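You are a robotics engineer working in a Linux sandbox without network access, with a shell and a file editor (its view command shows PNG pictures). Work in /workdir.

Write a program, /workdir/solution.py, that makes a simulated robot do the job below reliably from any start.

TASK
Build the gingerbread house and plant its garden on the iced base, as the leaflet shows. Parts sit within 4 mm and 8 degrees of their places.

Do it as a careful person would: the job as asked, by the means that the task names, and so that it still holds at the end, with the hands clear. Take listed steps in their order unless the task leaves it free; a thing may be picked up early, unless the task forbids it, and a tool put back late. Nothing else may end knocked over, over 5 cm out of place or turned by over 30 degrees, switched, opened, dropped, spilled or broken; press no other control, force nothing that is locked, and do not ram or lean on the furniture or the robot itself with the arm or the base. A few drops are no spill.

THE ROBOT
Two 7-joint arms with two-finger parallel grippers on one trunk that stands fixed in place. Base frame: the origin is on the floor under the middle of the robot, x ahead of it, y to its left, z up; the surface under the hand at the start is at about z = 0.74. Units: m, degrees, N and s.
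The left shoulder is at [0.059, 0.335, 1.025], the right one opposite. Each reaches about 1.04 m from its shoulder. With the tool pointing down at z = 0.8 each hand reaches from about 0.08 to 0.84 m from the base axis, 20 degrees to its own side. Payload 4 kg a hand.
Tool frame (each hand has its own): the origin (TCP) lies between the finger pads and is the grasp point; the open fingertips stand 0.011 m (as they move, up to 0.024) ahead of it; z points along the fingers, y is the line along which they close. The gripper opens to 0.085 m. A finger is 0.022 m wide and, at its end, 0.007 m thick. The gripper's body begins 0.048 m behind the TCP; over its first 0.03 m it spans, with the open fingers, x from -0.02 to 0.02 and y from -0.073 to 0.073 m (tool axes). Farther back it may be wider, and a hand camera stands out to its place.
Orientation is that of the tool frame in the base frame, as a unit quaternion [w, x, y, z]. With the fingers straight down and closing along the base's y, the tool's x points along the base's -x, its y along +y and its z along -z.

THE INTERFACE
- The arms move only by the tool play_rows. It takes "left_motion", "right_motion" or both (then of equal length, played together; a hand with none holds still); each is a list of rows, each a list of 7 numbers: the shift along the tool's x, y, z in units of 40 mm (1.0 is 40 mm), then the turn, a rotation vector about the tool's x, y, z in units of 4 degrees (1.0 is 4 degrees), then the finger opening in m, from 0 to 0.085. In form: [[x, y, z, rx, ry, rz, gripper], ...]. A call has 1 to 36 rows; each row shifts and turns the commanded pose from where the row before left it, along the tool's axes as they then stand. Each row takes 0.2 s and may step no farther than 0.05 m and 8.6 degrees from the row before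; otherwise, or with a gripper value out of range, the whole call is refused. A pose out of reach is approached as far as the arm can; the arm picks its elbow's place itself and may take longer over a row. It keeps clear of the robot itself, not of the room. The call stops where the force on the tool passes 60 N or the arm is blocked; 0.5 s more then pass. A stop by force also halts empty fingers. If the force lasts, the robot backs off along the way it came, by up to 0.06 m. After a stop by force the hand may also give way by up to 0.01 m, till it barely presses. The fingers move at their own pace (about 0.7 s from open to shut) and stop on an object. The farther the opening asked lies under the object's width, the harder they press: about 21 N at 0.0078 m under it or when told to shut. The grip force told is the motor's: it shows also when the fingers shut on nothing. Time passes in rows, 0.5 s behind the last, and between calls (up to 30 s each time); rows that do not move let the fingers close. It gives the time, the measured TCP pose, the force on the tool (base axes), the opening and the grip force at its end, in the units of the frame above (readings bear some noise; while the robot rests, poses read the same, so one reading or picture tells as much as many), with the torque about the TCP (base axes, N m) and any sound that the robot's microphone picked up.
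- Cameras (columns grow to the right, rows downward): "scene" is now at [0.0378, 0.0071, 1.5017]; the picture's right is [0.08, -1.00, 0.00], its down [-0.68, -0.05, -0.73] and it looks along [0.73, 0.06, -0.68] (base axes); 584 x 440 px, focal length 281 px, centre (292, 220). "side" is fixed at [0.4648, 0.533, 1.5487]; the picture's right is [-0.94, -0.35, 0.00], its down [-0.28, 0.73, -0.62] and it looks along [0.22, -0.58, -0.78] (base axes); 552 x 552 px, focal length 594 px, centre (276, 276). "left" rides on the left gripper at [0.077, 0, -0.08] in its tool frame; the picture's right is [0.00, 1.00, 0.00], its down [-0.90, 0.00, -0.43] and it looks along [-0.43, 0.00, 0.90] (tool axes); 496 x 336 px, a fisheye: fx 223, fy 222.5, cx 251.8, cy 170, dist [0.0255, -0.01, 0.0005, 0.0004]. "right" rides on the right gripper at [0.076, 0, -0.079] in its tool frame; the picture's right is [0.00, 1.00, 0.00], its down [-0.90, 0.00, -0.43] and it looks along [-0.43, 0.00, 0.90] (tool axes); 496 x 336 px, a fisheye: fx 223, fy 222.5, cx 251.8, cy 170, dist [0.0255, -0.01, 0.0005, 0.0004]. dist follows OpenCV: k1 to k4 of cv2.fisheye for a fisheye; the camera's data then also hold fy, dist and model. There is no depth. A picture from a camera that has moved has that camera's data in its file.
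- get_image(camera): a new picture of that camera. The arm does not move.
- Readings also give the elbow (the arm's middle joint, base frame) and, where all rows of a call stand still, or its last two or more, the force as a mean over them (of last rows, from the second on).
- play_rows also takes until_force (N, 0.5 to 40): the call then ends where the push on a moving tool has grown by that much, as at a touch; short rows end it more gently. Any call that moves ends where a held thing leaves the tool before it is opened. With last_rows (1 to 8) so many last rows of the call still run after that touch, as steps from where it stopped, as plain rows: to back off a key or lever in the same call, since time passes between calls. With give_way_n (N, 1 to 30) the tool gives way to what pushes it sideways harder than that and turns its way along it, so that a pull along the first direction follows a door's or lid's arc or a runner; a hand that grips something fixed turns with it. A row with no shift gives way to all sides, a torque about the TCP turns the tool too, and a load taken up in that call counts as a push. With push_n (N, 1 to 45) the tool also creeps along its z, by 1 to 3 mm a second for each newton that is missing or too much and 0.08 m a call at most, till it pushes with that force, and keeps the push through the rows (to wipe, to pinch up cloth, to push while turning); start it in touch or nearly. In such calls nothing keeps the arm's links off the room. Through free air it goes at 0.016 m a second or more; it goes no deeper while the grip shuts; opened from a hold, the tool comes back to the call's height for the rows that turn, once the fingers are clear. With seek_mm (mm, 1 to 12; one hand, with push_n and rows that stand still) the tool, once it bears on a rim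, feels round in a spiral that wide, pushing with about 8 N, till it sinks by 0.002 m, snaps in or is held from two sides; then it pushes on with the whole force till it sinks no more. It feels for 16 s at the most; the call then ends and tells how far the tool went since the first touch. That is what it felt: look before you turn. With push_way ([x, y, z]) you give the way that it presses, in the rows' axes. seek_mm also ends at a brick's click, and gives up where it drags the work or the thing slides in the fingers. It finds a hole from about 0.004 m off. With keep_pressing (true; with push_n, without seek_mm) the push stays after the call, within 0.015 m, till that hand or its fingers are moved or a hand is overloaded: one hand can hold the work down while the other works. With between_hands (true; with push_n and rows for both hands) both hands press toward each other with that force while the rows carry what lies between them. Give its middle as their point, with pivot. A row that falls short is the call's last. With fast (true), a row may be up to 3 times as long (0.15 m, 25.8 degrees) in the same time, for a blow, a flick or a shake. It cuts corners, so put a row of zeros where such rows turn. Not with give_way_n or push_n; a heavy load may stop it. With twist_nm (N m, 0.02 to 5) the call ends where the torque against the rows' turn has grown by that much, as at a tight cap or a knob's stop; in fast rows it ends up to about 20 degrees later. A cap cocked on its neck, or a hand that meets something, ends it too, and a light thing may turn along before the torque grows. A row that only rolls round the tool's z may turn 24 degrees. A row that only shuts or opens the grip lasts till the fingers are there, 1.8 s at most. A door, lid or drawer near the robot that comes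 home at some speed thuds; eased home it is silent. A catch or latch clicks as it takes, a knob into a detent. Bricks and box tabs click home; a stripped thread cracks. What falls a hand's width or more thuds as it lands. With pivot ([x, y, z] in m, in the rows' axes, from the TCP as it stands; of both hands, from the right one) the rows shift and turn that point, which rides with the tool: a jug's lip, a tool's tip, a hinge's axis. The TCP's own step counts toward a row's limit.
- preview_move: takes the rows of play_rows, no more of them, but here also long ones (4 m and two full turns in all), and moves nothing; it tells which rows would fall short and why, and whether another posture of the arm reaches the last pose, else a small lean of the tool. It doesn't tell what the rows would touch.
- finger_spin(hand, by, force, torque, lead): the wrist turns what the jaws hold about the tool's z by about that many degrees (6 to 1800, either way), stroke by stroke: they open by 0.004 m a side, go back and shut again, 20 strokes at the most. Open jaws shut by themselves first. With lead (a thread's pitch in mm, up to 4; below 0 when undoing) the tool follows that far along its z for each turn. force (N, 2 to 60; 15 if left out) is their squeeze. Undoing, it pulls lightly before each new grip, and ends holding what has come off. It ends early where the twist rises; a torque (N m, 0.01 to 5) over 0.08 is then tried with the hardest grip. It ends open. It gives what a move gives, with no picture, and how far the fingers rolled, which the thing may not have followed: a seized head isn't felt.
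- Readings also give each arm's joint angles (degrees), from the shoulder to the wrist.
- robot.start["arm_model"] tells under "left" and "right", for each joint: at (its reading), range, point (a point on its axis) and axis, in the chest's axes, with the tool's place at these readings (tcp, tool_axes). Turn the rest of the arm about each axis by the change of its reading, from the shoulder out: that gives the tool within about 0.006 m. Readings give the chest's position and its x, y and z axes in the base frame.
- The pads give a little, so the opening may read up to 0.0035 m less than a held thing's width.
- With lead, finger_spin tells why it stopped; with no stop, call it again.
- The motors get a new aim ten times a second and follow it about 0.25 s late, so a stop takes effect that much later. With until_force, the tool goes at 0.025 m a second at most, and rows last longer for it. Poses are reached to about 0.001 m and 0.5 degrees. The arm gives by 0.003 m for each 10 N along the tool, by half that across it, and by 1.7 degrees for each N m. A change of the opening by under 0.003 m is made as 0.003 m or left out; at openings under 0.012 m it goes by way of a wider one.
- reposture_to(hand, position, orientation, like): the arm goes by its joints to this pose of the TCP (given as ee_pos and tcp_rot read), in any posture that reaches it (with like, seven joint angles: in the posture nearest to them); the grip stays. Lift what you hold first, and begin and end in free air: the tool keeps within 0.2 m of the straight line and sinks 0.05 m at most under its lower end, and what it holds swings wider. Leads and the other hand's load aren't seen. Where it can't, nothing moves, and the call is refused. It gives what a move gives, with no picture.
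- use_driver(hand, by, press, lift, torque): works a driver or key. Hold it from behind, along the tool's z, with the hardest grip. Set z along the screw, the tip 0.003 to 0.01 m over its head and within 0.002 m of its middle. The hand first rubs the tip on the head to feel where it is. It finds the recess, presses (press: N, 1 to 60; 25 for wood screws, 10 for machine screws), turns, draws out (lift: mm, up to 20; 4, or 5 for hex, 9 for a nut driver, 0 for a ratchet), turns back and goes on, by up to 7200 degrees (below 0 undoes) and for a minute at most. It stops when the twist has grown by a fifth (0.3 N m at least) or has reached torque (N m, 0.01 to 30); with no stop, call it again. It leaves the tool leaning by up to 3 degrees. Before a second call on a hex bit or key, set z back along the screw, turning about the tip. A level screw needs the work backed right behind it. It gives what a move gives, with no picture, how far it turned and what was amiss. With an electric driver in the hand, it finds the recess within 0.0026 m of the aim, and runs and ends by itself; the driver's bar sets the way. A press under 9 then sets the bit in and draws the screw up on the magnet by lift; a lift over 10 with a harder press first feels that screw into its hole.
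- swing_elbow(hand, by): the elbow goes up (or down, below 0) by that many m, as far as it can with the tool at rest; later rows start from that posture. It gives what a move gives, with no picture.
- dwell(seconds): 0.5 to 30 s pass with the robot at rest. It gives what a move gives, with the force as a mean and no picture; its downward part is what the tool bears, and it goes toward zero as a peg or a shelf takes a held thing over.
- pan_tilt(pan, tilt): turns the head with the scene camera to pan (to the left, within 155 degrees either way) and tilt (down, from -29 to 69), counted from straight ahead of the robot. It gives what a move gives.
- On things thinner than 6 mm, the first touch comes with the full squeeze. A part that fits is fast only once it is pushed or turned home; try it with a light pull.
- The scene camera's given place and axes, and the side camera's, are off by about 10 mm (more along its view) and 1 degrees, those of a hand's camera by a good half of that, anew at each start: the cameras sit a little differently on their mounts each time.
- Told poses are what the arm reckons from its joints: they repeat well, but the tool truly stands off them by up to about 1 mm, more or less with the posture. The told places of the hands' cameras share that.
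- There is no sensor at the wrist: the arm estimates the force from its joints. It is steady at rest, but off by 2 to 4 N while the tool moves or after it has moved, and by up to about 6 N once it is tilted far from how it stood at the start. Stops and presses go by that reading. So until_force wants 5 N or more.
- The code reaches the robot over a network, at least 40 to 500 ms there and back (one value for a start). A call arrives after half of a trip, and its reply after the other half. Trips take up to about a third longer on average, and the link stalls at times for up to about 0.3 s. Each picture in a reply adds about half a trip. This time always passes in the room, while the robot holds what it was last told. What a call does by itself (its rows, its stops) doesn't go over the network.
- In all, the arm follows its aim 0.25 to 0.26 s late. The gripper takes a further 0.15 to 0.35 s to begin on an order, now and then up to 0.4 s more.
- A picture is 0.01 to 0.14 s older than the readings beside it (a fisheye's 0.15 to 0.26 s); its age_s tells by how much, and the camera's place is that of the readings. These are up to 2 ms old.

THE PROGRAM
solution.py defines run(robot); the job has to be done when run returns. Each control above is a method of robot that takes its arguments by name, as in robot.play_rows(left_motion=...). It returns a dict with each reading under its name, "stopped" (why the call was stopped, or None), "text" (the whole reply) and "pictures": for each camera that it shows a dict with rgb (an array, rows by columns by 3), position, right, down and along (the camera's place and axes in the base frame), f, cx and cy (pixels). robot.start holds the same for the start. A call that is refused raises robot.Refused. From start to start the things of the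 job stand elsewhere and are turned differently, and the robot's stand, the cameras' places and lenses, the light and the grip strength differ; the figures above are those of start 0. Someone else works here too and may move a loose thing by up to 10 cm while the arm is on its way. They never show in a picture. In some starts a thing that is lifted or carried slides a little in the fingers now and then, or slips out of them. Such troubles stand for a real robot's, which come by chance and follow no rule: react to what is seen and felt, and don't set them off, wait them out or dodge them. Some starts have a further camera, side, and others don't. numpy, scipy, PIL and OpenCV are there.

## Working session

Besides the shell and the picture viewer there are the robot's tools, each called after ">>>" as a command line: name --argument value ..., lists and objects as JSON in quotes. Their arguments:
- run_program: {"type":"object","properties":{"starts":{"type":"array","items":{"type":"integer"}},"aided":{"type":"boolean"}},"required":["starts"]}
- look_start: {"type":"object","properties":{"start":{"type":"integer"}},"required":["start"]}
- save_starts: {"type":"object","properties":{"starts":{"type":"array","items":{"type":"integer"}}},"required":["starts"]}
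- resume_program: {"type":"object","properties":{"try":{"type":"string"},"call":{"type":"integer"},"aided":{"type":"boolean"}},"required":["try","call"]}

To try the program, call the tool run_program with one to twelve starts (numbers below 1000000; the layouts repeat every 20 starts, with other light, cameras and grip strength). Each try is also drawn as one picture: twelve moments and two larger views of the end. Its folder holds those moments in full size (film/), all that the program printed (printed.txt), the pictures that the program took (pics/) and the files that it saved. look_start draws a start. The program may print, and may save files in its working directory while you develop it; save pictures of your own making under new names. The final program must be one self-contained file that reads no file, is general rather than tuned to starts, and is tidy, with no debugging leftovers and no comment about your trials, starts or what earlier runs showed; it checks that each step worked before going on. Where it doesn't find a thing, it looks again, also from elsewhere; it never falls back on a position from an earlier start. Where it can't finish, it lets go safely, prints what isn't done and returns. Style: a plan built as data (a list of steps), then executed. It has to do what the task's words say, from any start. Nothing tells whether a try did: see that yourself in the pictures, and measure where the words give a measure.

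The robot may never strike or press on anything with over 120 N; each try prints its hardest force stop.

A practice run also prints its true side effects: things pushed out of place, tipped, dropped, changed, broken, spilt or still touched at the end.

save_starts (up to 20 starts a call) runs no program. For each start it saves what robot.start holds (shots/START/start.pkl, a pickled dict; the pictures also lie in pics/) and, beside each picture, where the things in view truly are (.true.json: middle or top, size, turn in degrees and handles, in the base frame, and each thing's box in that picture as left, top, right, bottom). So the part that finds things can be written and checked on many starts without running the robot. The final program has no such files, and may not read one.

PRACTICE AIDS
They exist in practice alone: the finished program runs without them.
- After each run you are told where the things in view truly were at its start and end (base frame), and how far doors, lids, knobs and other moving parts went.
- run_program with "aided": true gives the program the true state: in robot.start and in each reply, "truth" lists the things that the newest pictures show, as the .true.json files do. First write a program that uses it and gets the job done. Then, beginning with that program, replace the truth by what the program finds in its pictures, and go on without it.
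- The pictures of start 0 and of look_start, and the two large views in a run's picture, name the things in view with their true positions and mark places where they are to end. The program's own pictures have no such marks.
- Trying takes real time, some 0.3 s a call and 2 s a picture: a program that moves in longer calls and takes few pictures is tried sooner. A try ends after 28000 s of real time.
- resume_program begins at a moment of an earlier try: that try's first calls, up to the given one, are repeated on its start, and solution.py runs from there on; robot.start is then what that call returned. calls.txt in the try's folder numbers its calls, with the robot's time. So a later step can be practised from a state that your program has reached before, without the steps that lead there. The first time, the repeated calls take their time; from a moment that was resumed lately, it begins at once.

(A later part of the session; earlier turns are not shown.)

```bash
cd /workdir && f(){ sed -n "/== $2/,/$3/p" runs/027_start$1/log.txt | grep -v "reach_round\|^  File\|^    [a-z]*(\|\^\^\|~~\|  stop \|parts \|grip .* True" | cut -c1-150; }; echo "## 110"; f 110 "left wall" "Traceback" | grep -v "measure_hold\|end_shift" | cut -c1-120; echo "## 112"; f 112 "left wall" Traceback | head -24; echo "## 113"; f 113 "left wall" Traceback;  grep " stop " runs/027_start113/log.txt | tail -2
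```

```text
## 110
== left wall #115 t=0
    lower #125 [-0.1  0.5  0.9] False sq 0.2
    INJECT wall [0.1 1.8]
    lower #149 [-0.6 -0.7  1.2] False sq 3.5
    fit measure_placed wall [41, 42] [ 0.0  0.1 -1.4 -1.0  0.1 -0.1] 0.88/267 err[-0.4 -0.3 -1.7] tilt0
== right wall #158 t=0
    lower #171 [ 0.4 -0.1 -0.4] False sq 0.1
    INJECT wall [-0.7 -1.6]
    lower #191 [0.2 0.0 1.8] False sq 3.4
    fit measure_placed wall [47, 48] [-0.1 -0.9 -1.4  1.3 -0.0  0.0] 0.79/296 err[ 0.2  0.4 -1.3] tilt0
== back gable #200 t=0
    lower #210 [ 0.2  0.3 -0.1] False sq 0.1
    INJECT gable [ 0.8 -1.6]
    lower #231 [0.3 0.1 2.3] False sq 3.3
    fit measure_placed gable [53, 54] [ 1.3 -0.6  0.7 -0.7 -0.2 -0.1] 0.86/222 err[0.4 0.4 1.0] tilt0
== front gable #240 t=0
    lower #257 [ 0.3 -0.0 -0.6] False sq 0.1
    INJECT gable [ 2.4 -0.1]
    lower #280 [-0.5 -0.1  1.9] False sq 2.4
    fit measure_placed gable [59, 60] [ 0.6 -0.0  0.7  0.1 -0.5  0.1] 0.91/206 err[-0.3  0.4  0.7] tilt0
== left roof #289 t=0
    lower #305 [ 0.6 -0.2 -0.7] False sq 0.0
    INJECT roof [0 6]
    lower #330 [0.1 0.1 1.0] False sq 7.5
    fit measure_placed roof [65, 66] [-1.8  4.2 -0.3  2.3 -1.7  0.3] 0.65/221 err[-1.5 -0.6  0.1] tilt35
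    fit measure_placed roof [65, 66, 67, 68, 69] [ 0.9  5.0 -0.9  1.4  0.4 -0.1] 0.76/538 err[ 0.5 -0.2 -0.5] tilt35
    lower #361 [ 0.2 -0.3  0.3] False sq 0.1
    lower #380 [-0.0  0.0  1.2] False sq 7.4
    fit measure_placed roof [74, 75] [-0.6 -0.6  0.5  1.7 -1.4  1.4] 0.68/211 err[-1.2  0.4  0.2] tilt35
== right roof #389 t=0
    lower #404 [ 0.0 -0.3  0.7] False sq 0.1
    INJECT roof [0 6]
    lower #429 [0.2 0.3 0.6] False sq 7.4
    fit measure_placed roof [80, 81] [ 0.0  7.0 -0.7  0.4 -1.8 -1.9] 0.74/223 err[-0.5  0.5 -0.5] tilt35
    fit measure_placed roof [80, 81, 82, 83, 84] [ 0.9  6.9 -1.4  0.7 -1.3 -1.4] 0.76/569 err[ 0.1  0.4 -1.3] tilt35
    lower #458 [0.2 0.1 0.5] False sq 0.0
    lower #471 [0.1 0.0 0.5] False sq 7.1
    fit measure_placed roof [89, 90] [-1.5  0.4  0.2  0.1 -2.0 -1.1] 0.71/235 err[-1.1  0.7  1.0] tilt35
== peppermint stick on the ridge #480 t=0
    lower #496 [ 0.3 -0.3 -0.9] False sq 0.0
    INJECT stick [6 0]
    lower #521 [-0.5  0.5  0.3] False sq 9.8
    fit measure_placed stick [95, 96] [ 5.4 -0.1 -0.8  0.0 -0.4 -0.7] 0.78/157 err[-0.9  0.0 -0.7] tilt10
    fit measure_placed stick [95, 96, 97, 98, 99] [ 5.7 -0.4 -0.9  0.0  0.2 -0.9] 0.79/463 err[-0.6 -0.3 -0.9] tilt10
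    lower #556 [-0.9  0.2 -0.4] False sq 0.0
    lower #581 [-0.0  0.0 -0.0] False sq 7.8
    fit measure_placed stick [104, 105] [-0.1  0.3 -1.0  0.0 -0.5 -0.2] 0.82/146 err[-0.4  0.4 -1.0] tilt24
== first tree #590 t=0
    lower #606 [ 0.5 -0.2  0.2] False sq 0.1
    INJECT tree [0.3 3.6]
    lower #631 [ 0.0  0.1 13.7] False sq 6.0
    lower #640 [ 0.0 -0.4 13.3] False sq 6.3
    lower #653 [-0.2 -0.3 12.4] False sq 6.7
    lower #666 [ 0.0 -0.4 12.1] False sq 6.8
    lower #673 [-0.8  0.1  8.7] False sq 6.4
    fit measure_placed tree [114, 115] [-0.8  0.4  0.6 -0.3 -0.7 -0.0] 0.98/64 err[-0.1 -0.1  0.3] tilt0
== second tree #682 t=0
    lower #701 [-0.3  0.7  0.1] False sq 0.1
    INJECT tree [-2.2 -1.8]
    lower #722 [ 0.7  0.2 14.2] False sq 7.4
    lower #735 [-0.2  0.8 12.2] False sq 7.2
    lower #746 [-0.1  0.7  0.9] False sq 7.7
    fit measure_placed tree [122, 123] [-1.2 -0.0  0.8 -0.7 -0.2 -0.0] 0.97/69 err[-0.2  0.4  0.8] tilt0
== third tree #755 t=0
    lower #767 [-0.1  0.1  0.1] False sq 0.0
    INJECT tree [2.4 0.8]
    lower #790 [ 0.3 -0.3 14.3] False sq 7.4
    lower #803 [ 0.1 -0.6 14.0] False sq 7.3
    lower #810 [-0.1  0.3 13.9] False sq 7.9
    lower #823 [ 0.2 -0.5  3.5] False sq 7.7
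    fit measure_placed tree [131, 132] [ 0.1  0.3  0.9 -0.5 -0.6 -0.0] 0.96/68 err[ 0.1 -0.1  0.9] tilt0
== right lollipop #832 t=0
    lower #844 [-0.2  0.0  0.8] False sq 0.0
    INJECT lollipop [-1.0  3.0]
    lower #863 [-0.9  0.3 12.6] False sq 6.4
    lower #876 [-0.4  0.7 12.5] False sq 7.0
    lower #887 [ 0.3 -0.5 12.3] False sq 6.1
    lower #896 [ 0.1 -0.0 12.0] False sq 6.5
    lower #909 [ 0.4 -0.5 11.2] False sq 6.2
    lower #918 [-0.6 -0.6 11.1] False sq 6.6
    lower #931 [ 0.1  0.8 11.2] False sq 6.3
    lower #944 [ 0.1  0.2 11.0] False sq 5.9
    lower #953 [-0.2 -0.1 10.9] False sq 7.0
    lower #966 [ 0.3 -0.0 10.7] False sq 6.5
    lower #979 [-1.0 -0.8 10.4] False sq 6.3
    lower #992 [-0.5  0.0 10.3] False sq 6.5
    lower #1005 [ 0.1 -0.7 12.7] False sq 6.8
    lower #1018 [ 0.2 -0.3 12.7] False sq 6.9
    lower #1031 [ 0.4 -0.2 11.9] False sq 6.6
    lower #1044 [ 0.4  0.7 11.9] False sq 6.8
    lower #1057 [-0.1 -0.3 12.0] False sq 6.6
    lower #1068 [0.1 1.0 8.7] False sq 6.9
Traceback (most recent call last):
## 112
== left wall #98 t=0
    lower #114 [-0.0 -0.5 -0.0] False sq 0.1
    INJECT wall [-0.6 -1.6]
    end_shift 34 2.3 err[-0.4  0.0  1.1] tilt1
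    lower #130 [0.5 0.4 1.0] False sq 3.7
    fit measure_placed wall [35, 36] [ 0.5 -0.9 -0.6 -0.8 -0.1 -0.1] 0.96/193 err[ 0.8 -0.5 -0.3] tilt0
== right wall #139 t=0
    lower #156 [-0.0  0.3 -0.0] False sq 0.1
    INJECT wall [-0.9  2.3]
    end_shift 40 0.2 err[-0.1 -0.1  1.1] tilt1
    lower #176 [ 0.2 -1.0  0.7] False sq 4.9
    fit measure_placed wall [41, 42] [-1.1 -0.2  1.1  0.5  0.1  0.1] 0.91/191 err[ 0.0 -0.2  1.1] tilt0
== back gable #185 t=0
    lower #195 [0.5 0.5 0.6] False sq 0.1
    INJECT gable [1.5 0.4]
    end_shift 46 2.1 err[-0.4  0.4  0.4] tilt0
    lower #217 [ 0.2 -0.1 22.2] False sq 5.1
    lower #222 [ 0.2 -0.5 -0.3] False sq 5.5
    lower #253 [-0.2 -0.2  0.1] False sq 0.1
    end_shift 54 0.5 err[0.2 0.1 0.2] tilt0
    lower #269 [ 0.4 -0.1 12.1] False sq 4.0
    lower #276 [-0.4  0.2  0.3] False sq 4.2
    lower #307 [ 0.3 -0.8 -0.3] False sq 0.1
    end_shift 62 1.4 err[-0.4  0.5 -0.4] tilt1
## 113
== left wall #98 t=0
    lower #114 [-0.2  0.1  0.1] False sq 0.1
    INJECT wall [0.9 2.4]
    end_shift 34 0.4 err[ 0.2 -0.1  0.5] tilt1
    lower #134 [-0.1 -1.4  1.7] False sq 2.8
    fit measure_placed wall [35, 36] [ 0.4 -0.2 -0.6 -0.5 -0.3  0.2] 0.94/211 err[ 0.8 -0.3 -0.6] tilt0
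== right wall #143 t=0
    lower #160 [-0.2 -0.0  0.1] False sq 0.0
    INJECT wall [ 0.4 -2.3]
    end_shift 40 0.7 err[ 0.8 -0.1  0.2] tilt1
    lower #174 [-0.2  0.7  0.8] False sq 3.7
    fit measure_placed wall [41, 42] [ 0.3 -1.2  0.0  0.9 -0.0 -0.0] 0.91/205 err[ 0.4  0.3 -0.0] tilt0
== back gable #183 t=0
    lower #199 [ 0.5 -0.5 -0.5] False sq 0.0
    INJECT gable [ 1.7 -0.6]
    end_shift 46 1.7 err[-0.3  0.3  1.5] tilt1
    lower #222 [0.1 0.4 2.4] False sq 1.9
    fit measure_placed gable [47, 48] [ 1.1 -0.1 -0.2 -0.7 -0.5 -0.3] 0.83/193 err[ 0.2 -0.3  0.0] tilt0
== front gable #231 t=0
    lower #244 [ 0.1 -0.6  0.8] False sq 0.1
    INJECT gable [0.7 1.9]
    end_shift 52 0.3 err[0.5 0.1 1.6] tilt1
    lower #271 [0.5 0.4 2.2] False sq 2.3
    fit measure_placed gable [53, 54] [ 0.6  0.6 -0.6  0.5 -0.3  0.3] 0.92/136 err[-0.3 -0.4 -0.3] tilt0
== left roof #280 t=0
    lower #296 [-0.0 -0.1  0.5] False sq 0.1
    INJECT roof [0 6]
PRINT The roof slipped out of the fingers; looking for it.
    fit measure_placed roof [58, 59] [-2.6 -0.4 -2.2  0.2  2.3 -0.9] 0.01/212 err[-108.8   14.7    3.9] tilt117
    fit measure_placed roof [58, 59, 60, 61, 62] [ 1.5  0.9 -2.9 -1.9  0.5 -1.2] 0.07/514 err[-104.0   14.5    7.2] tilt117
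Traceback (most recent call last):
```

```bash
cd /workdir; ls; ls dev src; wc -l src/*; cat dev/mk.sh; cat src/a_geom.py src/b_kit.py
```

```text
dev
pics
runs
shots
solution.py
src
start0
truth_all.txt
v
dev:
ba1.py
cal.pkl
cal2.pkl
cal3_left.npy
cal3_right.npy
col.py
e1.py
e10.py
e11.py
e2.py
e3.py
e4.py
e5.py
e6.py
e7.py
e8.py
e9.py
g1.py
g2.py
inj1.py
ld.py
lib0.py
lib1.py
lib2.py
lib3.py
mk.sh
r1.py
res.pkl
res.py
sm.py
sol_v1.py
surv.py
t0.py
t1.py
t2.py
t3.py
t4.py
t5.py
t6.py
trav.py
u0.py
u1.py
u2.py
u3.py
u4.py
view.py

src:
a_geom.py
b_kit.py
c_view.py
d_arm.py
e_job.py
   81 src/a_geom.py
  135 src/b_kit.py
  321 src/c_view.py
  186 src/d_arm.py
  313 src/e_job.py
 1036 total
#!/bin/bash
# mk.sh [dev]
cd /workdir; cat src/[a-e]_*.py > solution.py
[ "$1" = dev ] && cat dev/lib3.py >> solution.py
python -m py_compile solution.py && rm -rf __pycache__; wc -l solution.py
import itertools
import math
from contextlib import suppress
from dataclasses import dataclass

import cv2
import numpy as np
from scipy.optimize import least_squares
from scipy.spatial import ConvexHull
from scipy.spatial.transform import Rotation

MM = 0.001
UP = np.array([0.0, 0.0, 1.0])


class Trouble(Exception):
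    """A step cannot be carried on with."""


class Dropped(Trouble):
    """The part has left the fingers."""


# ---------------------------------------------------------------- poses (4 x 4 matrices)

def shift(x=0.0, y=0.0, z=0.0):
    pose = np.eye(4)
    pose[:3, 3] = x, y, z
    return pose


def turn(x=0.0, y=0.0, z=0.0):
    """A turn by this rotation vector, in degrees."""
    pose = np.eye(4)
    pose[:3, :3] = cv2.Rodrigues(np.radians([x, y, z], dtype=float))[0]
    return pose


def at(x, y, z=0, yaw=0):
    """A level pose, in mm and degrees."""
    return shift(x * MM, y * MM, z * MM) @ turn(z=yaw)


def twist(v):
    """A pose from six numbers: a shift in mm and a rotation vector in degrees."""
    return shift(*(np.asarray(v[:3]) * MM)) @ turn(*v[3:6])


def untwist(pose):
    return np.r_[pose[:3, 3] / MM, Rotation.from_matrix(pose[:3, :3]).as_rotvec(degrees=True)]


def between(a, b):
    """Pose b as seen from pose a."""
    return np.linalg.inv(a) @ b


def carry(pose, points):
    return points @ pose[:3, :3].T + pose[:3, 3]


def raised(pose, height):
    return shift(z=height) @ pose


def swung(pose, pivot, rotation):
    """The pose turned about a point by a rotation vector (degrees, base axes)."""
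    return shift(*pivot) @ turn(*rotation) @ shift(*-pivot) @ pose


def apart(a, b):
    """The level distance between two poses."""
    return np.linalg.norm((a - b)[:2, 3])


def heading(pose):
    return math.degrees(math.atan2(pose[1, 0], pose[0, 0]))


DOWN = turn(y=180)  # fingers down, closing along y, hand camera on the -x side


# ---------------------------------------------------------------- the kit (mm unless scaled by MM)

TABLE = 0.74
BASE_SIZE = np.array([190, 240]) * MM
# The base's frame lies in the middle of its top, with x along the ridge of the house.
TREE_HOLES = [(60, 96.5), (60, -97), (0, -97)]
LOLLIPOP_HOLES = [(-78, -30), (-78, 30)]
TOADSTOOL_HOLES = [(-20, 96.5), (-70, -90)]
HOLES = np.array([(x, y, 0) for x, y in TREE_HOLES + LOLLIPOP_HOLES + TOADSTOOL_HOLES]) * MM


class Piece:
    """A convex bit of a part, all of one colour."""

    def __init__(self, colour, corners):
        self.colour = colour
        self.corners = np.array(corners, float) * MM
        self.faces = np.unique(ConvexHull(self.corners).equations.round(7), axis=0)

    def gap(self, points):
        """About how far the points lie outside the piece."""
        return (points @ self.faces[:, :3].T + self.faces[:, 3]).max(-1)


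def plate(outline, thickness=6):
    """A piece of upright gingerbread with this outline in x and z."""
    return Piece("brown", [(x, side * thickness / 2, z) for x, z in outline for side in (-1, 1)])


def oblong(x0, x1, z0, z1):
    return [(x0, z0), (x1, z0), (x1, z1), (x0, z1)]


def ring(radius, count=16):
    return [(radius * math.cos(a), radius * math.sin(a)) for a in np.arange(count) * 2 * math.pi / count]


def lathed(colour, profile):
    """A round piece from its (radius, height) profile."""
    return Piece(colour, [(x, y, z) for radius, z in profile for x, y in ring(radius)])


def mirrored(*outlines):
    return [plate([(side * x, z) for x, z in outline]) for outline in outlines for side in (-1, 1)]


@dataclass
class Grasp:
    height: float        # of the point that the fingers aim at, above the part's origin
    width: float         # of the part there
    ask: float           # the opening that holds it without crushing it
    opening: float       # with which the fingers come down
    entry: float         # how far above its seat it is still clear of everything
    inside: float = 8    # a touch lower than this above its seat shows that it has gone in
    lean: float = 0      # of the hand, in the plane of the fingers' pads (degrees)
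    back: float = 0      # how far the TCP stays behind that point
    let_go: float = -1   # how far above its seat it is let go

    @property
    def thin(self):
        """Whether it is a plate, which bears only a light squeeze and so slides when it meets something."""
        return self.width < 10

    @property
    def hold(self):
        """The tool's pose in the part's frame."""
        return shift(z=self.height * MM) @ DOWN @ turn(y=self.lean) @ shift(z=-self.back * MM)

    def slid(self, v):
        """A small movement of the part about the grasped point (mm and degrees)."""
        return shift(z=self.height * MM) @ twist(v) @ shift(z=-self.height * MM)

    def withdrawn(self, tool, distance):
        """The tool's pose, drawn back along the upright axis of the part between its fingers."""
        return tool @ between(self.hold, raised(self.hold, distance))


@dataclass(eq=False)
class Kind:
    name: str
    count: int
    shape: list
    grasp: Grasp
    rest: float          # the height of its origin before it is used, from the top of the base
    slices: tuple        # the heights on it at which it is searched for
    spin: int = None     # the axis, if any, about which it looks the same from all sides
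    cover: tuple = ()    # pale pieces and holders, which only hide some of its outline


RAILS = [Piece("wood", [(x, side * y, z) for x in (-32, 32) for y in (3.3, 10) for z in (-1, 11)]) for side in (-1, 1)]
BANDS = [Piece(("red", "white")[k % 2], [(x, *yz) for x in (10 * k - 55, 10 * k - 45) for yz in ring(6)])
         for k in range(11)]
BALL = [(10 * math.sin(a), 36 + 10 * math.cos(a)) for a in np.linspace(0.2, 2.94, 9)]

WALL = Kind("wall", 2,
            [plate(oblong(-54.5, 54.5, 0, 25)), plate(oblong(-36.5, 36.5, 0, 50)),
             *mirrored(oblong(43.5, 54.5, 0, 50))],
            Grasp(height=45, width=6, ask=5.3, opening=28, entry=16, inside=3),
            rest=-16, slices=(20, 44, 58), cover=RAILS)
GABLE = Kind("gable", 2,
             [plate([(-54.5, 26), (54.5, 26), (54.5, 49.5), (0, 87.5), (-54.5, 49.5)]),
              plate(oblong(-36.5, 36.5, 0, 50)),
              *mirrored(oblong(43.5, 54.5, 0, 49.5), [(50, 45), (60.2, 56), (66, 52.7), (54.5, 37.5)])],
             Grasp(height=68, width=6, ask=5.3, opening=28, entry=58, lean=12),
             rest=-16, slices=(20, 44, 72), cover=RAILS)
ROOF = Kind("roof", 2,
            [plate(oblong(-32.2, 32.2, 0, 5), 109.5), lathed("red", [(9, 5), (9, 15), (7.5, 20), (5, 24)])],
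            Grasp(height=31, width=17.5, ask=14.5, opening=35, entry=20, inside=4),
            rest=-16, slices=(4, 16))
STICK = Kind("stick", 1, BANDS[::2],
             Grasp(height=0, width=12, ask=9.1, opening=26, entry=20, lean=25, back=21.5, let_go=3),
             rest=0, slices=(2,), spin=0, cover=BANDS[1::2])
TREE = Kind("tree", 3, [lathed("green", [(10.3, 3), (8, 18.5), (4.8, 33), (0.7, 45.7)])],
            Grasp(height=26.5, width=22, ask=19, opening=36, entry=23),
            rest=0, slices=(10, 22), spin=2)
LOLLIPOP = Kind("lollipop", 2, [lathed("orange", BALL)],
                Grasp(height=36, width=19.5, ask=16.5, opening=36, entry=23, lean=-15, back=12),
                rest=0, slices=(36,), spin=2)
TOADSTOOL = Kind("toadstool", 2, [lathed("red", [(9.7, 12), (11.5, 15.5), (10.5, 20.5), (8.3, 25), (3.5, 28)])],
                 Grasp(height=30, width=20.7, ask=17.7, opening=36, entry=23),
                 rest=0, slices=(19,), spin=2)
KINDS = [GABLE, WALL, ROOF, STICK, TREE, LOLLIPOP, TOADSTOOL]


@dataclass(eq=False)
class Part:
    kind: Kind
    pose: np.ndarray
    share: float = 1.0  # how well the pictures bore it out

    def overlaps(self, other):
        points = np.array([piece.corners.mean(0) for piece in other.kind.shape])
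        points = carry(between(self.pose, other.pose), points)
        return any(piece.gap(points).min() < 8 * MM for piece in self.kind.shape)
```

```bash
cd /workdir; cat src/d_arm.py src/e_job.py
```

```text
# ---------------------------------------------------------------- one arm

# Heights of the TCP over the base that clear the finished house, with empty fingers and with a part.
LOOK_HEIGHT, CARRY_HEIGHT = 0.125, 0.176


def finger_bodies(width):
    """Convex bodies, in the tool's frame, that enclose the fingers at this opening."""
    gap, tip = width / MM / 2, 24 - 13 * (width / 0.085) ** 2.3
    sections = [[(gap - 0.5, tip), (gap + 8, tip), (gap + 8, tip - 40), (gap - 0.5, tip - 40)],
                [(gap + 4, tip - 18), (gap + 14, tip - 22), (gap + 24, tip - 44), (gap, tip - 44)],
                [(gap + 3, tip - 42), (gap + 26, tip - 42), (70, -66), (70, -75), (14, -75), (14, -56)]]
    bodies = [[(x, side * y, z) for y, z in section for x in (-half, half)]
              for section, half in zip(sections, (11, 12, 19)) for side in (-1, 1)]
    palm = [(x, y, z) for x in (-25, 25) for y in (-40, 40) for z in (-52, -75)]
    return [np.array(corners) * MM for corners in [*bodies, palm]]


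class Arm:
    WRIST = 0.31    # from the TCP back to the wrist
    REACH = 0.72    # from the shoulder to the wrist, with a little to spare
    WIDE = 0.085

    def __init__(self, robot, name):
        self.robot, self.name = robot, name
        self.side = 1 if name == "left" else -1
        self.shoulder = np.array([0.059, 0.335 * self.side, 1.025])
        self.mount = np.eye(4)  # how the hand camera sits off its told place
        self.white = np.zeros(2)  # the hand camera's colour cast
        self.base = None  # the iced base's pose, as this arm measures it
        self.holding = None  # the grasp with which a part is held
        self.taken_at = None  # the tool's pose when it was taken
        self.read(robot.start)
        self.aim = self.tool
        self.opening = min(self.width, self.WIDE)

    def read(self, reply):
        w, x, y, z = reply[f"{self.name}_tcp_rot"]
        self.tool = shift(*reply[f"{self.name}_ee_pos"])
        self.tool[:3, :3] = Rotation.from_quat([x, y, z, w]).as_matrix()
        self.width = reply[f"{self.name}_grip_width"]
        self.squeeze = reply[f"{self.name}_grip_force"]
        self.stopped = reply["stopped"]
        if self.holding and self.squeeze < 0.7:
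            self.holding, self.aim = None, self.tool
            raise Dropped("the part slipped out of the fingers")

    def play(self, rows, **options):
        self.read(self.robot.play_rows(**{f"{self.name}_motion": rows}, **options))

    def rest(self):
        self.read(self.robot.dwell(seconds=0.5))

    def look(self):
        self.rest()
        view = View(self.robot.get_image(camera=self.name)["pictures"][self.name])
        view.pose, view.white = view.told @ self.mount, self.white
        view.hide([carry(self.tool, body) for body in finger_bodies(self.width)])
        return view

    def attitude(self, pose):
        """The hand's lean from straight down, and its heading within the wrist's range of roll."""
        axis = np.cross(pose[:3, 2], UP)
        size = np.linalg.norm(axis)
        lean = axis * math.degrees(math.atan2(size, -pose[2, 2])) / max(size, 1e-9)
        yaw = heading(turn(*-lean) @ pose @ DOWN)
        return np.r_[lean[:2], self.side * ((self.side * yaw + 30) % 360 - 30)]

    def line(self, start, end, step):
        """Poses from start to end, rolling the way round that the wrist allows."""
        first = self.attitude(start)
        change, way = self.attitude(end) - first, end[:3, 3] - start[:3, 3]
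        count = max(1, math.ceil(max(np.linalg.norm(way) / step, np.linalg.norm(change) / 7.5)))
        poses = []
        for t in np.arange(1, count + 1) / count:
            lean_x, lean_y, yaw = first + t * change
            poses.append(shift(*(start[:3, 3] + t * way)) @ turn(lean_x, lean_y) @ turn(z=yaw) @ DOWN)
        return poses

    def move(self, *stations, step=0.04, **options):
        """Goes straight through the stations; tells whether the last one was reached."""
        poses = [self.aim]
        for station in stations:
            poses += self.line(poses[-1], station, step)
        for first in range(0, len(poses) - 1, 36):
            leg = poses[first:first + 37]
            self.play([[*map(float, untwist(between(a, b)) / [40, 40, 40, 4, 4, 4]), self.opening]
                       for a, b in zip(leg, leg[1:])], **options)
            miss = untwist(between(leg[-1], self.tool))
            if self.stopped or np.linalg.norm(miss[:3]) > 4 or np.linalg.norm(miss[3:]) > 2:
                self.aim = self.tool
                return False
        self.aim = poses[-1]
        return True

    def settle(self, pose):
        """Goes to a pose nearby and takes out what is left of the error."""
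        for _ in range(4):
            if not np.allclose(self.aim, pose):
                self.move(pose, step=0.01)
            self.rest()
            miss = (self.tool - pose)[:3, 3]
            if np.linalg.norm(miss * [1, 1, 0.5]) < 0.35 * MM:
                break
            self.aim = shift(*(0.7 * miss)) @ self.aim

    def lower(self, pose, step=0.005):
        """Goes slowly to the pose and stops at a touch; tells how high above it the tool ends."""
        self.move(pose, step=step, until_force=6)
        self.rest()
        return (self.tool - pose)[2, 3]

    def travel(self, pose, height):
        """Goes up to the height, across, and down to the pose."""
        def above(station):
            lifted = raised(station, max(0.0, height - station[2, 3]))
            out = lifted[:3, 3] - self.WRIST * lifted[:3, 2] - self.shoulder
            span = math.sqrt(max(self.REACH ** 2 - out[2] ** 2, 0.1))
            return shift(*(out[:2] * min(0.0, span / np.hypot(*out[:2]) - 1))) @ lifted

        if not self.move(above(self.aim), above(pose), pose):
            if self.stopped or not self.move(pose):
                raise Trouble(f"the {self.name} arm did not get to {pose[:3, 3].round(3)}")

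    def lean_into_reach(self, pose, pivot, axis=None):
        """Leans the pose about a level axis through the pivot, no more than the reach asks."""
        if axis is None:
            axis = np.cross(UP, pivot - self.shoulder)
        for degrees in sorted(np.arange(-30, 30.5, 0.5), key=abs):
            leant = swung(pose, pivot, degrees * axis / np.linalg.norm(axis))
            if np.linalg.norm(leant[:3, 3] - self.WRIST * leant[:3, 2] - self.shoulder) < self.REACH:
                return leant
        raise Trouble(f"{pivot.round(3)} is out of the {self.name} arm's reach")

    def fingers(self, opening):
        self.opening = float(opening)
        self.play([[0, 0, 0, 0, 0, 0, self.opening]])

    def grip(self, grasp):
        """Closes on a part, and tells whether it is held.

        The fingers stop a little short of a thin plate now and then, so they try from several openings.
        """
        for attempt in range(14):
            if attempt or grasp.thin:
                self.fingers((grasp.width + (4, 6.4, 10.4, 4.4, 5.2, 7.3, 3.2)[attempt % 7]) * MM)
            self.fingers(grasp.ask * MM)
            self.rest()
            if self.squeeze > 2:
                if abs(self.width / MM - grasp.width) < 3:
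                    self.holding, self.taken_at = grasp, self.aim
                break
        return self.holding is not None

    def let_go(self, grasp):
        """Opens the fingers, a little at first, and draws them clear of the part."""
        self.holding = None
        for gap in (4, 14):
            self.fingers((grasp.width + gap) * MM)
        self.move(grasp.withdrawn(self.aim, 0.055), step=0.015)

    def put_back(self):
        """Sets the held part down where it was taken from."""
        grasp = self.holding
        above = grasp.withdrawn(self.taken_at, 0.03)
        self.travel(above, self.base[2, 3] + CARRY_HEIGHT)
        self.settle(above)
        self.lower(self.taken_at, step=0.0015)
        self.let_go(grasp)

    def park(self):
        home = shift(0.48, 0.36 * self.side, 1.0) @ DOWN
        if not np.allclose(self.aim, home):
            self.travel(home, 0.95)

    def over_base(self, pose, margin=0.0):
        return bool(np.all(np.abs(between(self.base, pose)[:2, 3]) < BASE_SIZE / 2 + margin))

    def viewpoint(self, target, distance, yaw=0.0, lean=(0.0, 0.0)):
        """A pose from which the hand camera sees the target clear of the fingers."""
        pose = (shift(*target) @ turn(lean[0] * self.side, lean[1]) @ turn(z=yaw * self.side) @ DOWN
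                @ shift(0.17 * distance - 0.077, 0, 0.08 - distance))
        return self.lean_into_reach(pose, target)



# ---------------------------------------------------------------- the job

HEAD_POSES = [(0, 48), (20, 48), (-20, 48), (0, 60), (0, 35), (45, 48), (-45, 48)]
# Looks at the base: how far to the arm's own side of its middle, the distance, the hand's heading and lean.
TOUR = [(0, 0.24, 0, (0, 0)), (0.1, 0.18, 0, (0, 0)), (-0.1, 0.18, 0, (0, 0)), (0, 0.2, 0, (0, -25)),
        (0, 0.2, 30, (25, 0)), (0.05, 0.18, 90, (0, 0)), (0, 0.2, 90, (-25, 0)), (0, 0.2, 180, (0, -25)),
        (0, 0.19, 180, (0, 0)), (-0.05, 0.18, 270, (0, 0)), (0, 0.2, 270, (-25, 0))]
# Looks at the board, from the middle of the base: the usual ones, and others for a second search.
SURVEYS = [[(-0.04, 0.14), (0.09, 0.14), (0.09, 0.32), (-0.04, 0.32)],
           [(-0.08, 0.24), (0.0, 0.08), (0.13, 0.0), (0.12, 0.24), (0.03, 0.38)]]
# Looks at the house: the hand's heading and lean.
OVERVIEWS = [(0, (0, -20)), (0, (-25, 0)), (270, (-20, 0))]
# Sideways tries for a part that lands on the rim of its seat (mm; it can lie farther off along the pads).
NUDGES = [(0, 0), *ring(1.3, 4), *ring(2.4, 8), (3.8, 0), (-3.8, 0), (5.2, 0), (-5.2, 0)]
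FINE = (4, 2.5, 1.5, 1.5)  # the spans of a fit whose guess is already close
TRIES = 6


class Job:
    def __init__(self, robot):
        self.robot = robot
        self.arms = [Arm(robot, name) for name in ("left", "right")]
        self.middle = None  # of the base, roughly
        self.waiting = []   # the parts that have been found and not yet used
        self.built = []     # the parts that are in place, with their poses in the base's frame

    def use(self, name):
        """The named arm, once the other one is out of its way."""
        for arm in self.arms:
            if arm.name != name:
                arm.park()
        return next(arm for arm in self.arms if arm.name == name)

    def standing(self, arm):
        return [Part(part.kind, arm.base @ part.pose) for part in self.built]

    # ------------------------------------------------------------ finding things

    def find_base(self):
        self.clear_hands()
        for pan, tilt in HEAD_POSES:
            self.robot.pan_tilt(pan=pan, tilt=tilt)
            self.robot.dwell(seconds=0.5)
            self.middle = spot_base(View(self.robot.get_image(camera="scene")["pictures"]["scene"]))
            if self.middle is not None:
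                return
        raise Trouble("the iced base is not in sight")

    def measure_base(self, hand):
        """Finds the base's pose and the hand camera's mount together, from the holes seen from all round."""
        arm, sightings = self.use(hand), []
        for aside, distance, yaw, lean in TOUR + TOUR[::-1]:
            arm.travel(arm.viewpoint(self.middle + [0, aside * arm.side, 0], distance, yaw, lean), 0)
            view = arm.look()
            if arm.base is None:
                pose, score = match_holes(find_holes(view, shift(*self.middle), 0.06))
                if score < len(HOLES) - 2:
                    continue
                arm.base = pose
            spots = find_holes(view, arm.base, 0.01)
            if len(spots) < 2:
                continue
            gaps = np.linalg.norm(carry(arm.base, HOLES)[:, None] - spots, axis=2)
            seen = gaps.min(1) < 0.022
            sightings.append((view, HOLES[seen], view.project(spots[gaps.argmin(1)[seen]])))
            arm.mount, arm.base, error = adjust(sightings, arm.mount, arm.base)
            self.middle = arm.base[:3, 3]
            if len(sightings) >= len(TOUR) and error < 0.8:
                arm.white = colour_cast([sighting[0] for sighting in sightings], arm.base)
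                return
        raise Trouble(f"the {hand} camera cannot make out the holes in the base")

    def survey(self, hand, kinds=KINDS, targets=SURVEYS[0]):
        """Looks over the board on this hand's side and notes the parts that are not yet known."""
        arm, views = self.use(hand), []
        arm.opening = arm.WIDE
        for x, y in targets:
            arm.travel(arm.viewpoint(self.middle + [x, y * arm.side, 0], 0.26), self.middle[2] + 0.17)
            views.append(arm.look())
        for kind in kinds:
            self.note(kind, self.find(arm, views, kind))

    def find(self, arm, views, kind, expected=None):
        return find_parts(views, kind, raised(arm.base, kind.rest * MM), self.waiting + self.standing(arm), expected)

    def note(self, kind, parts):
        """Puts parts on the list, but no more of their kind than the kit has, and the surest ones."""
        self.waiting = sorted(self.waiting + parts, key=lambda part: -part.share)
        for part in [part for part in self.built + self.waiting if part.kind is kind][kind.count:]:
            self.waiting.remove(part)

    def choose(self, hand, kind):
        """Takes a part of this kind off the list: one that is astray on the base, else the nearest to the hand."""
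        for name, targets in itertools.product((hand, "left" if hand == "right" else "right"), SURVEYS):
            if sum(part.kind is kind for part in self.waiting + self.built) < kind.count:
                self.survey(name, [kind], targets)
        arm = self.use(hand)
        parts = [part for part in self.waiting if part.kind is kind and part.pose[1, 3] * arm.side > -0.2]
        if not parts:
            raise Trouble(f"no {kind.name} is to be found within the {hand} arm's reach")
        part = max(parts, key=lambda part: (arm.over_base(part.pose), part.pose[1, 3] * arm.side))
        self.waiting.remove(part)
        return part

    # ------------------------------------------------------------ taking a part

    @staticmethod
    def grasp_pose(arm, part, facing):
        """Where the tool takes a part: of the ways that its symmetry allows, the one nearest to facing."""
        change = heading(arm.base) + facing - heading(part.pose)
        pose = part.pose @ turn(z=change if part.kind.spin == 2 else 180 * round(change / 180))
        return arm.lean_into_reach(pose @ part.kind.grasp.hold, pose[:3, 3], pose[:3, 0])

    @staticmethod
    def two_looks(arm, tool):
        """Poses above this pose of the tool, and above and beside it, that keep the fingers off the house."""
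        across = tool[:3, 1] * -np.sign(tool[:3, 1] @ (tool[:3, 3] - arm.shoulder))
        poses = [raised(tool, 0.055), raised(shift(*(0.06 * across)) @ tool, 0.075)]
        for pose in poses:
            if arm.over_base(pose, margin=0.03):
                pose[2, 3] = max(pose[2, 3], arm.base[2, 3] + LOOK_HEIGHT)
        return [arm.lean_into_reach(pose, tool[:3, 3] - 0.03 * UP) for pose in poses]

    def reach_round(self, arm, part, facing):
        """Measures the part closely and brings the open fingers round it; tells whether it is between them."""
        kind, views = part.kind, []
        arm.opening = 0.06
        above, beside = self.two_looks(arm, self.grasp_pose(arm, part, facing))
        for pose, height in ((beside, 0.16), (above, 0)):
            arm.travel(pose, arm.base[2, 3] + height)
            views.append(arm.look())
        found = self.find(arm, views, kind, part.pose)
        near = [other for other in found if apart(other.pose, part.pose) < 0.025]
        if not near:
            self.note(kind, found)
            return False
        part.pose = near[0].pose
        tool = self.grasp_pose(arm, part, facing)
        arm.opening = kind.grasp.opening * MM
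        arm.settle(kind.grasp.withdrawn(tool, 0.055))
        if arm.lower(tool) < 2.5 * MM:
            views.append(arm.look())
            slack = [3, 3, 0.5, 0.3, 0.3, 3]
            there = fit(views[-1:], kind, part.pose, slack, self.standing(arm), FINE)
            if there.good and apart(there.pose, part.pose) < 3 * MM:
                part.pose = fit(views, kind, part.pose, slack, self.standing(arm), FINE).pose
                arm.settle(self.grasp_pose(arm, part, facing))
                return True
        arm.move(kind.grasp.withdrawn(arm.aim, 0.055), step=0.015)
        self.waiting.append(part)
        return False

    def take(self, arm, part, facing):
        """Closes the fingers on the part; tells whether that worked."""
        if not self.reach_round(arm, part, facing):
            return False
        if arm.grip(part.kind.grasp):
            return True
        arm.let_go(part.kind.grasp)
        self.waiting.append(part)
        return False

    # ------------------------------------------------------------ setting a part

    def measure_hold(self, arm, kind):
        """The tool's pose in the held part's frame, allowing for what it has clearly slid in the fingers."""
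        seen = fit([arm.look()], kind, arm.tool @ np.linalg.inv(kind.grasp.hold), [0.7, 0.4, 3, 0.5, 1.3, 1.3],
                   self.standing(arm), spans=(5, 5, 3, 2, 1.5, 1.5))
        return between(kind.grasp.slid(seen.change * (np.abs(seen.change) > 2.2) * seen.good), kind.grasp.hold)

    @staticmethod
    def insert(arm, goal):
        """Lowers the tool to the goal; tells whether the held part went home, and draws back if not."""
        grasp = arm.holding
        above = raised(goal, grasp.entry * MM)
        arm.settle(above)
        if arm.lower(raised(goal, grasp.let_go * MM), step=0.0015) / MM + grasp.let_go < grasp.inside:
            return True
        arm.move(raised(arm.aim, (above - arm.aim)[2, 3]), step=0.005)
        return False

    def seat(self, arm, kind, place, wary):
        """Lifts the held part, carries it to the place and sets it in; tells whether it went home.

        How a plate has slid cannot be measured from its edge, so a plate gets one try for each grip,
        and none if it seems to have slid while there are tries to spare (wary).
        """
        grasp = kind.grasp
        arm.move(grasp.withdrawn(arm.aim, 0.03), step=0.006)
        arm.travel(raised(place @ grasp.hold, grasp.entry * MM), arm.base[2, 3] + CARRY_HEIGHT)
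        if not grasp.thin:
            return any(self.insert(arm, place @ at(*nudge) @ self.measure_hold(arm, kind)) for nudge in NUDGES)
        if wary and end_shift(arm.look(), kind, arm.tool @ np.linalg.inv(grasp.hold), self.standing(arm)) > 5:
            return False
        return self.insert(arm, place @ grasp.hold)

    def overview(self, arm):
        arm.opening, views = arm.WIDE, []
        for yaw, lean in OVERVIEWS:
            arm.travel(arm.viewpoint(self.middle + 0.04 * UP, 0.24, yaw, lean), self.middle[2] + 0.19)
            views.append(arm.look())
        return views

    def measure_placed(self, arm, views, part):
        """Where the pictures show a part that ought to be in its place, and whether that is near enough."""
        others = [Part(other.kind, arm.base @ other.pose) for other in self.built if other is not part]
        seen = fit(views, part.kind, arm.base @ part.pose, [2, 2, 2, 2, 2, 3], others, FINE)
        error = untwist(between(arm.base @ part.pose, seen.pose))
        return seen, seen.good and np.all(np.abs(error) < [3.5, 3.5, 5.5, 7, 7, 7])

    def check(self, arm, part):
        """Tells whether the part just set is in its place; if it is seen elsewhere, notes it to be taken again."""
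        arm.opening, views = 0.06, []
        for pose in self.two_looks(arm, arm.base @ part.pose @ part.kind.grasp.hold):
            arm.travel(pose, min(pose[2, 3], arm.base[2, 3] + LOOK_HEIGHT))
            views.append(arm.look())
        seen, right = self.measure_placed(arm, views, part)
        if not right:
            seen, right = self.measure_placed(arm, views + self.overview(arm), part)
        if seen.good and not right:
            self.waiting.append(Part(part.kind, seen.pose))
        return right

    def set_part(self, hand, kind, place, facing):
        placed = Part(kind, place)
        for attempt in range(TRIES):
            part, arm = self.choose(hand, kind), self.use(hand)
            if not self.take(arm, part, heading(place) if arm.over_base(part.pose) else facing):
                continue
            try:
                if not self.seat(arm, kind, arm.base @ place, wary=attempt < TRIES // 2):
                    arm.put_back()
                    continue
            except Dropped:
                print(f"The {kind.name} slipped out of the fingers; looking for it.")
            arm.let_go(kind.grasp)
            if self.check(arm, placed):
                self.built.append(placed)
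                return
        raise Trouble(f"the {kind.name} could not be set in its place")

    # ------------------------------------------------------------ ending

    def inspect(self):
        views = self.overview(self.use("left"))
        arm = self.use("right")
        views += self.overview(arm)
        amiss = [part.kind.name for part in self.built if not self.measure_placed(arm, views, part)[1]]
        if amiss:
            raise Trouble(f"not seen in place: {', '.join(amiss)}")

    def clear_hands(self):
        for arm in self.arms:
            arm.opening = arm.WIDE
            arm.park()

    def give_up(self):
        """Sets down what is held and takes the hands away, as far as that can be done."""
        for arm in self.arms:
            with suppress(Trouble, self.robot.Refused):
                if arm.holding:
                    arm.put_back()
            with suppress(Trouble, self.robot.Refused):
                arm.holding = None
                arm.move(raised(arm.aim, max(0, TABLE + 0.17 - arm.aim[2, 3])), step=0.015)
                arm.opening = arm.WIDE
                arm.park()


# ---------------------------------------------------------------- the plan

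def slope(side):
    return at(0, 0, 88.5) @ turn(x=-35 * side) @ at(0, 33.5 * side, 0, 90 * side)


# Each part's step names the hand, the kind, the place on the base, and the heading to take it with.
PLAN = [
    ("find the iced base", Job.find_base),
    ("measure the base with the right hand", Job.measure_base, "right"),
    ("find the parts on the right", Job.survey, "right"),
    ("measure the base with the left hand", Job.measure_base, "left"),
    ("find the parts on the left", Job.survey, "left"),
    ("left wall", Job.set_part, "left", WALL, at(0, 40), 90),
    ("right wall", Job.set_part, "right", WALL, at(0, -40), -90),
    ("back gable", Job.set_part, "right", GABLE, at(40, 0, yaw=-90), -90),
    ("front gable", Job.set_part, "left", GABLE, at(-40, 0, yaw=90), 90),
    ("left roof", Job.set_part, "left", ROOF, slope(1), 0),
    ("right roof", Job.set_part, "right", ROOF, slope(-1), 0),
    ("peppermint stick on the ridge", Job.set_part, "right", STICK, at(0, 0, 95, yaw=180), -90),
    ("first tree", Job.set_part, "left", TREE, at(*TREE_HOLES[0], yaw=-90), -90),
    ("second tree", Job.set_part, "right", TREE, at(*TREE_HOLES[1], yaw=90), 90),
    ("third tree", Job.set_part, "right", TREE, at(*TREE_HOLES[2], yaw=90), 90),
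    ("right lollipop", Job.set_part, "right", LOLLIPOP, at(*LOLLIPOP_HOLES[0]), -90),
    ("left lollipop", Job.set_part, "left", LOLLIPOP, at(*LOLLIPOP_HOLES[1]), 90),
    ("left toadstool", Job.set_part, "left", TOADSTOOL, at(*TOADSTOOL_HOLES[0], yaw=-90), -90),
    ("right toadstool", Job.set_part, "right", TOADSTOOL, at(*TOADSTOOL_HOLES[1], yaw=90), 90),
    ("check the whole", Job.inspect),
    ("take the hands away", Job.clear_hands),
]


def run(robot):
    job = Job(robot)
    for number, (name, action, *details) in enumerate(PLAN):
        try:
            action(job, *details)
        except Exception as trouble:  # whatever it is, the hands must end empty and clear
            job.give_up()
            print(f"Stopped at '{name}': {trouble}. Not done: {'; '.join(step[0] for step in PLAN[number:])}.")
            return
    print("The house is built and the garden planted.")
```

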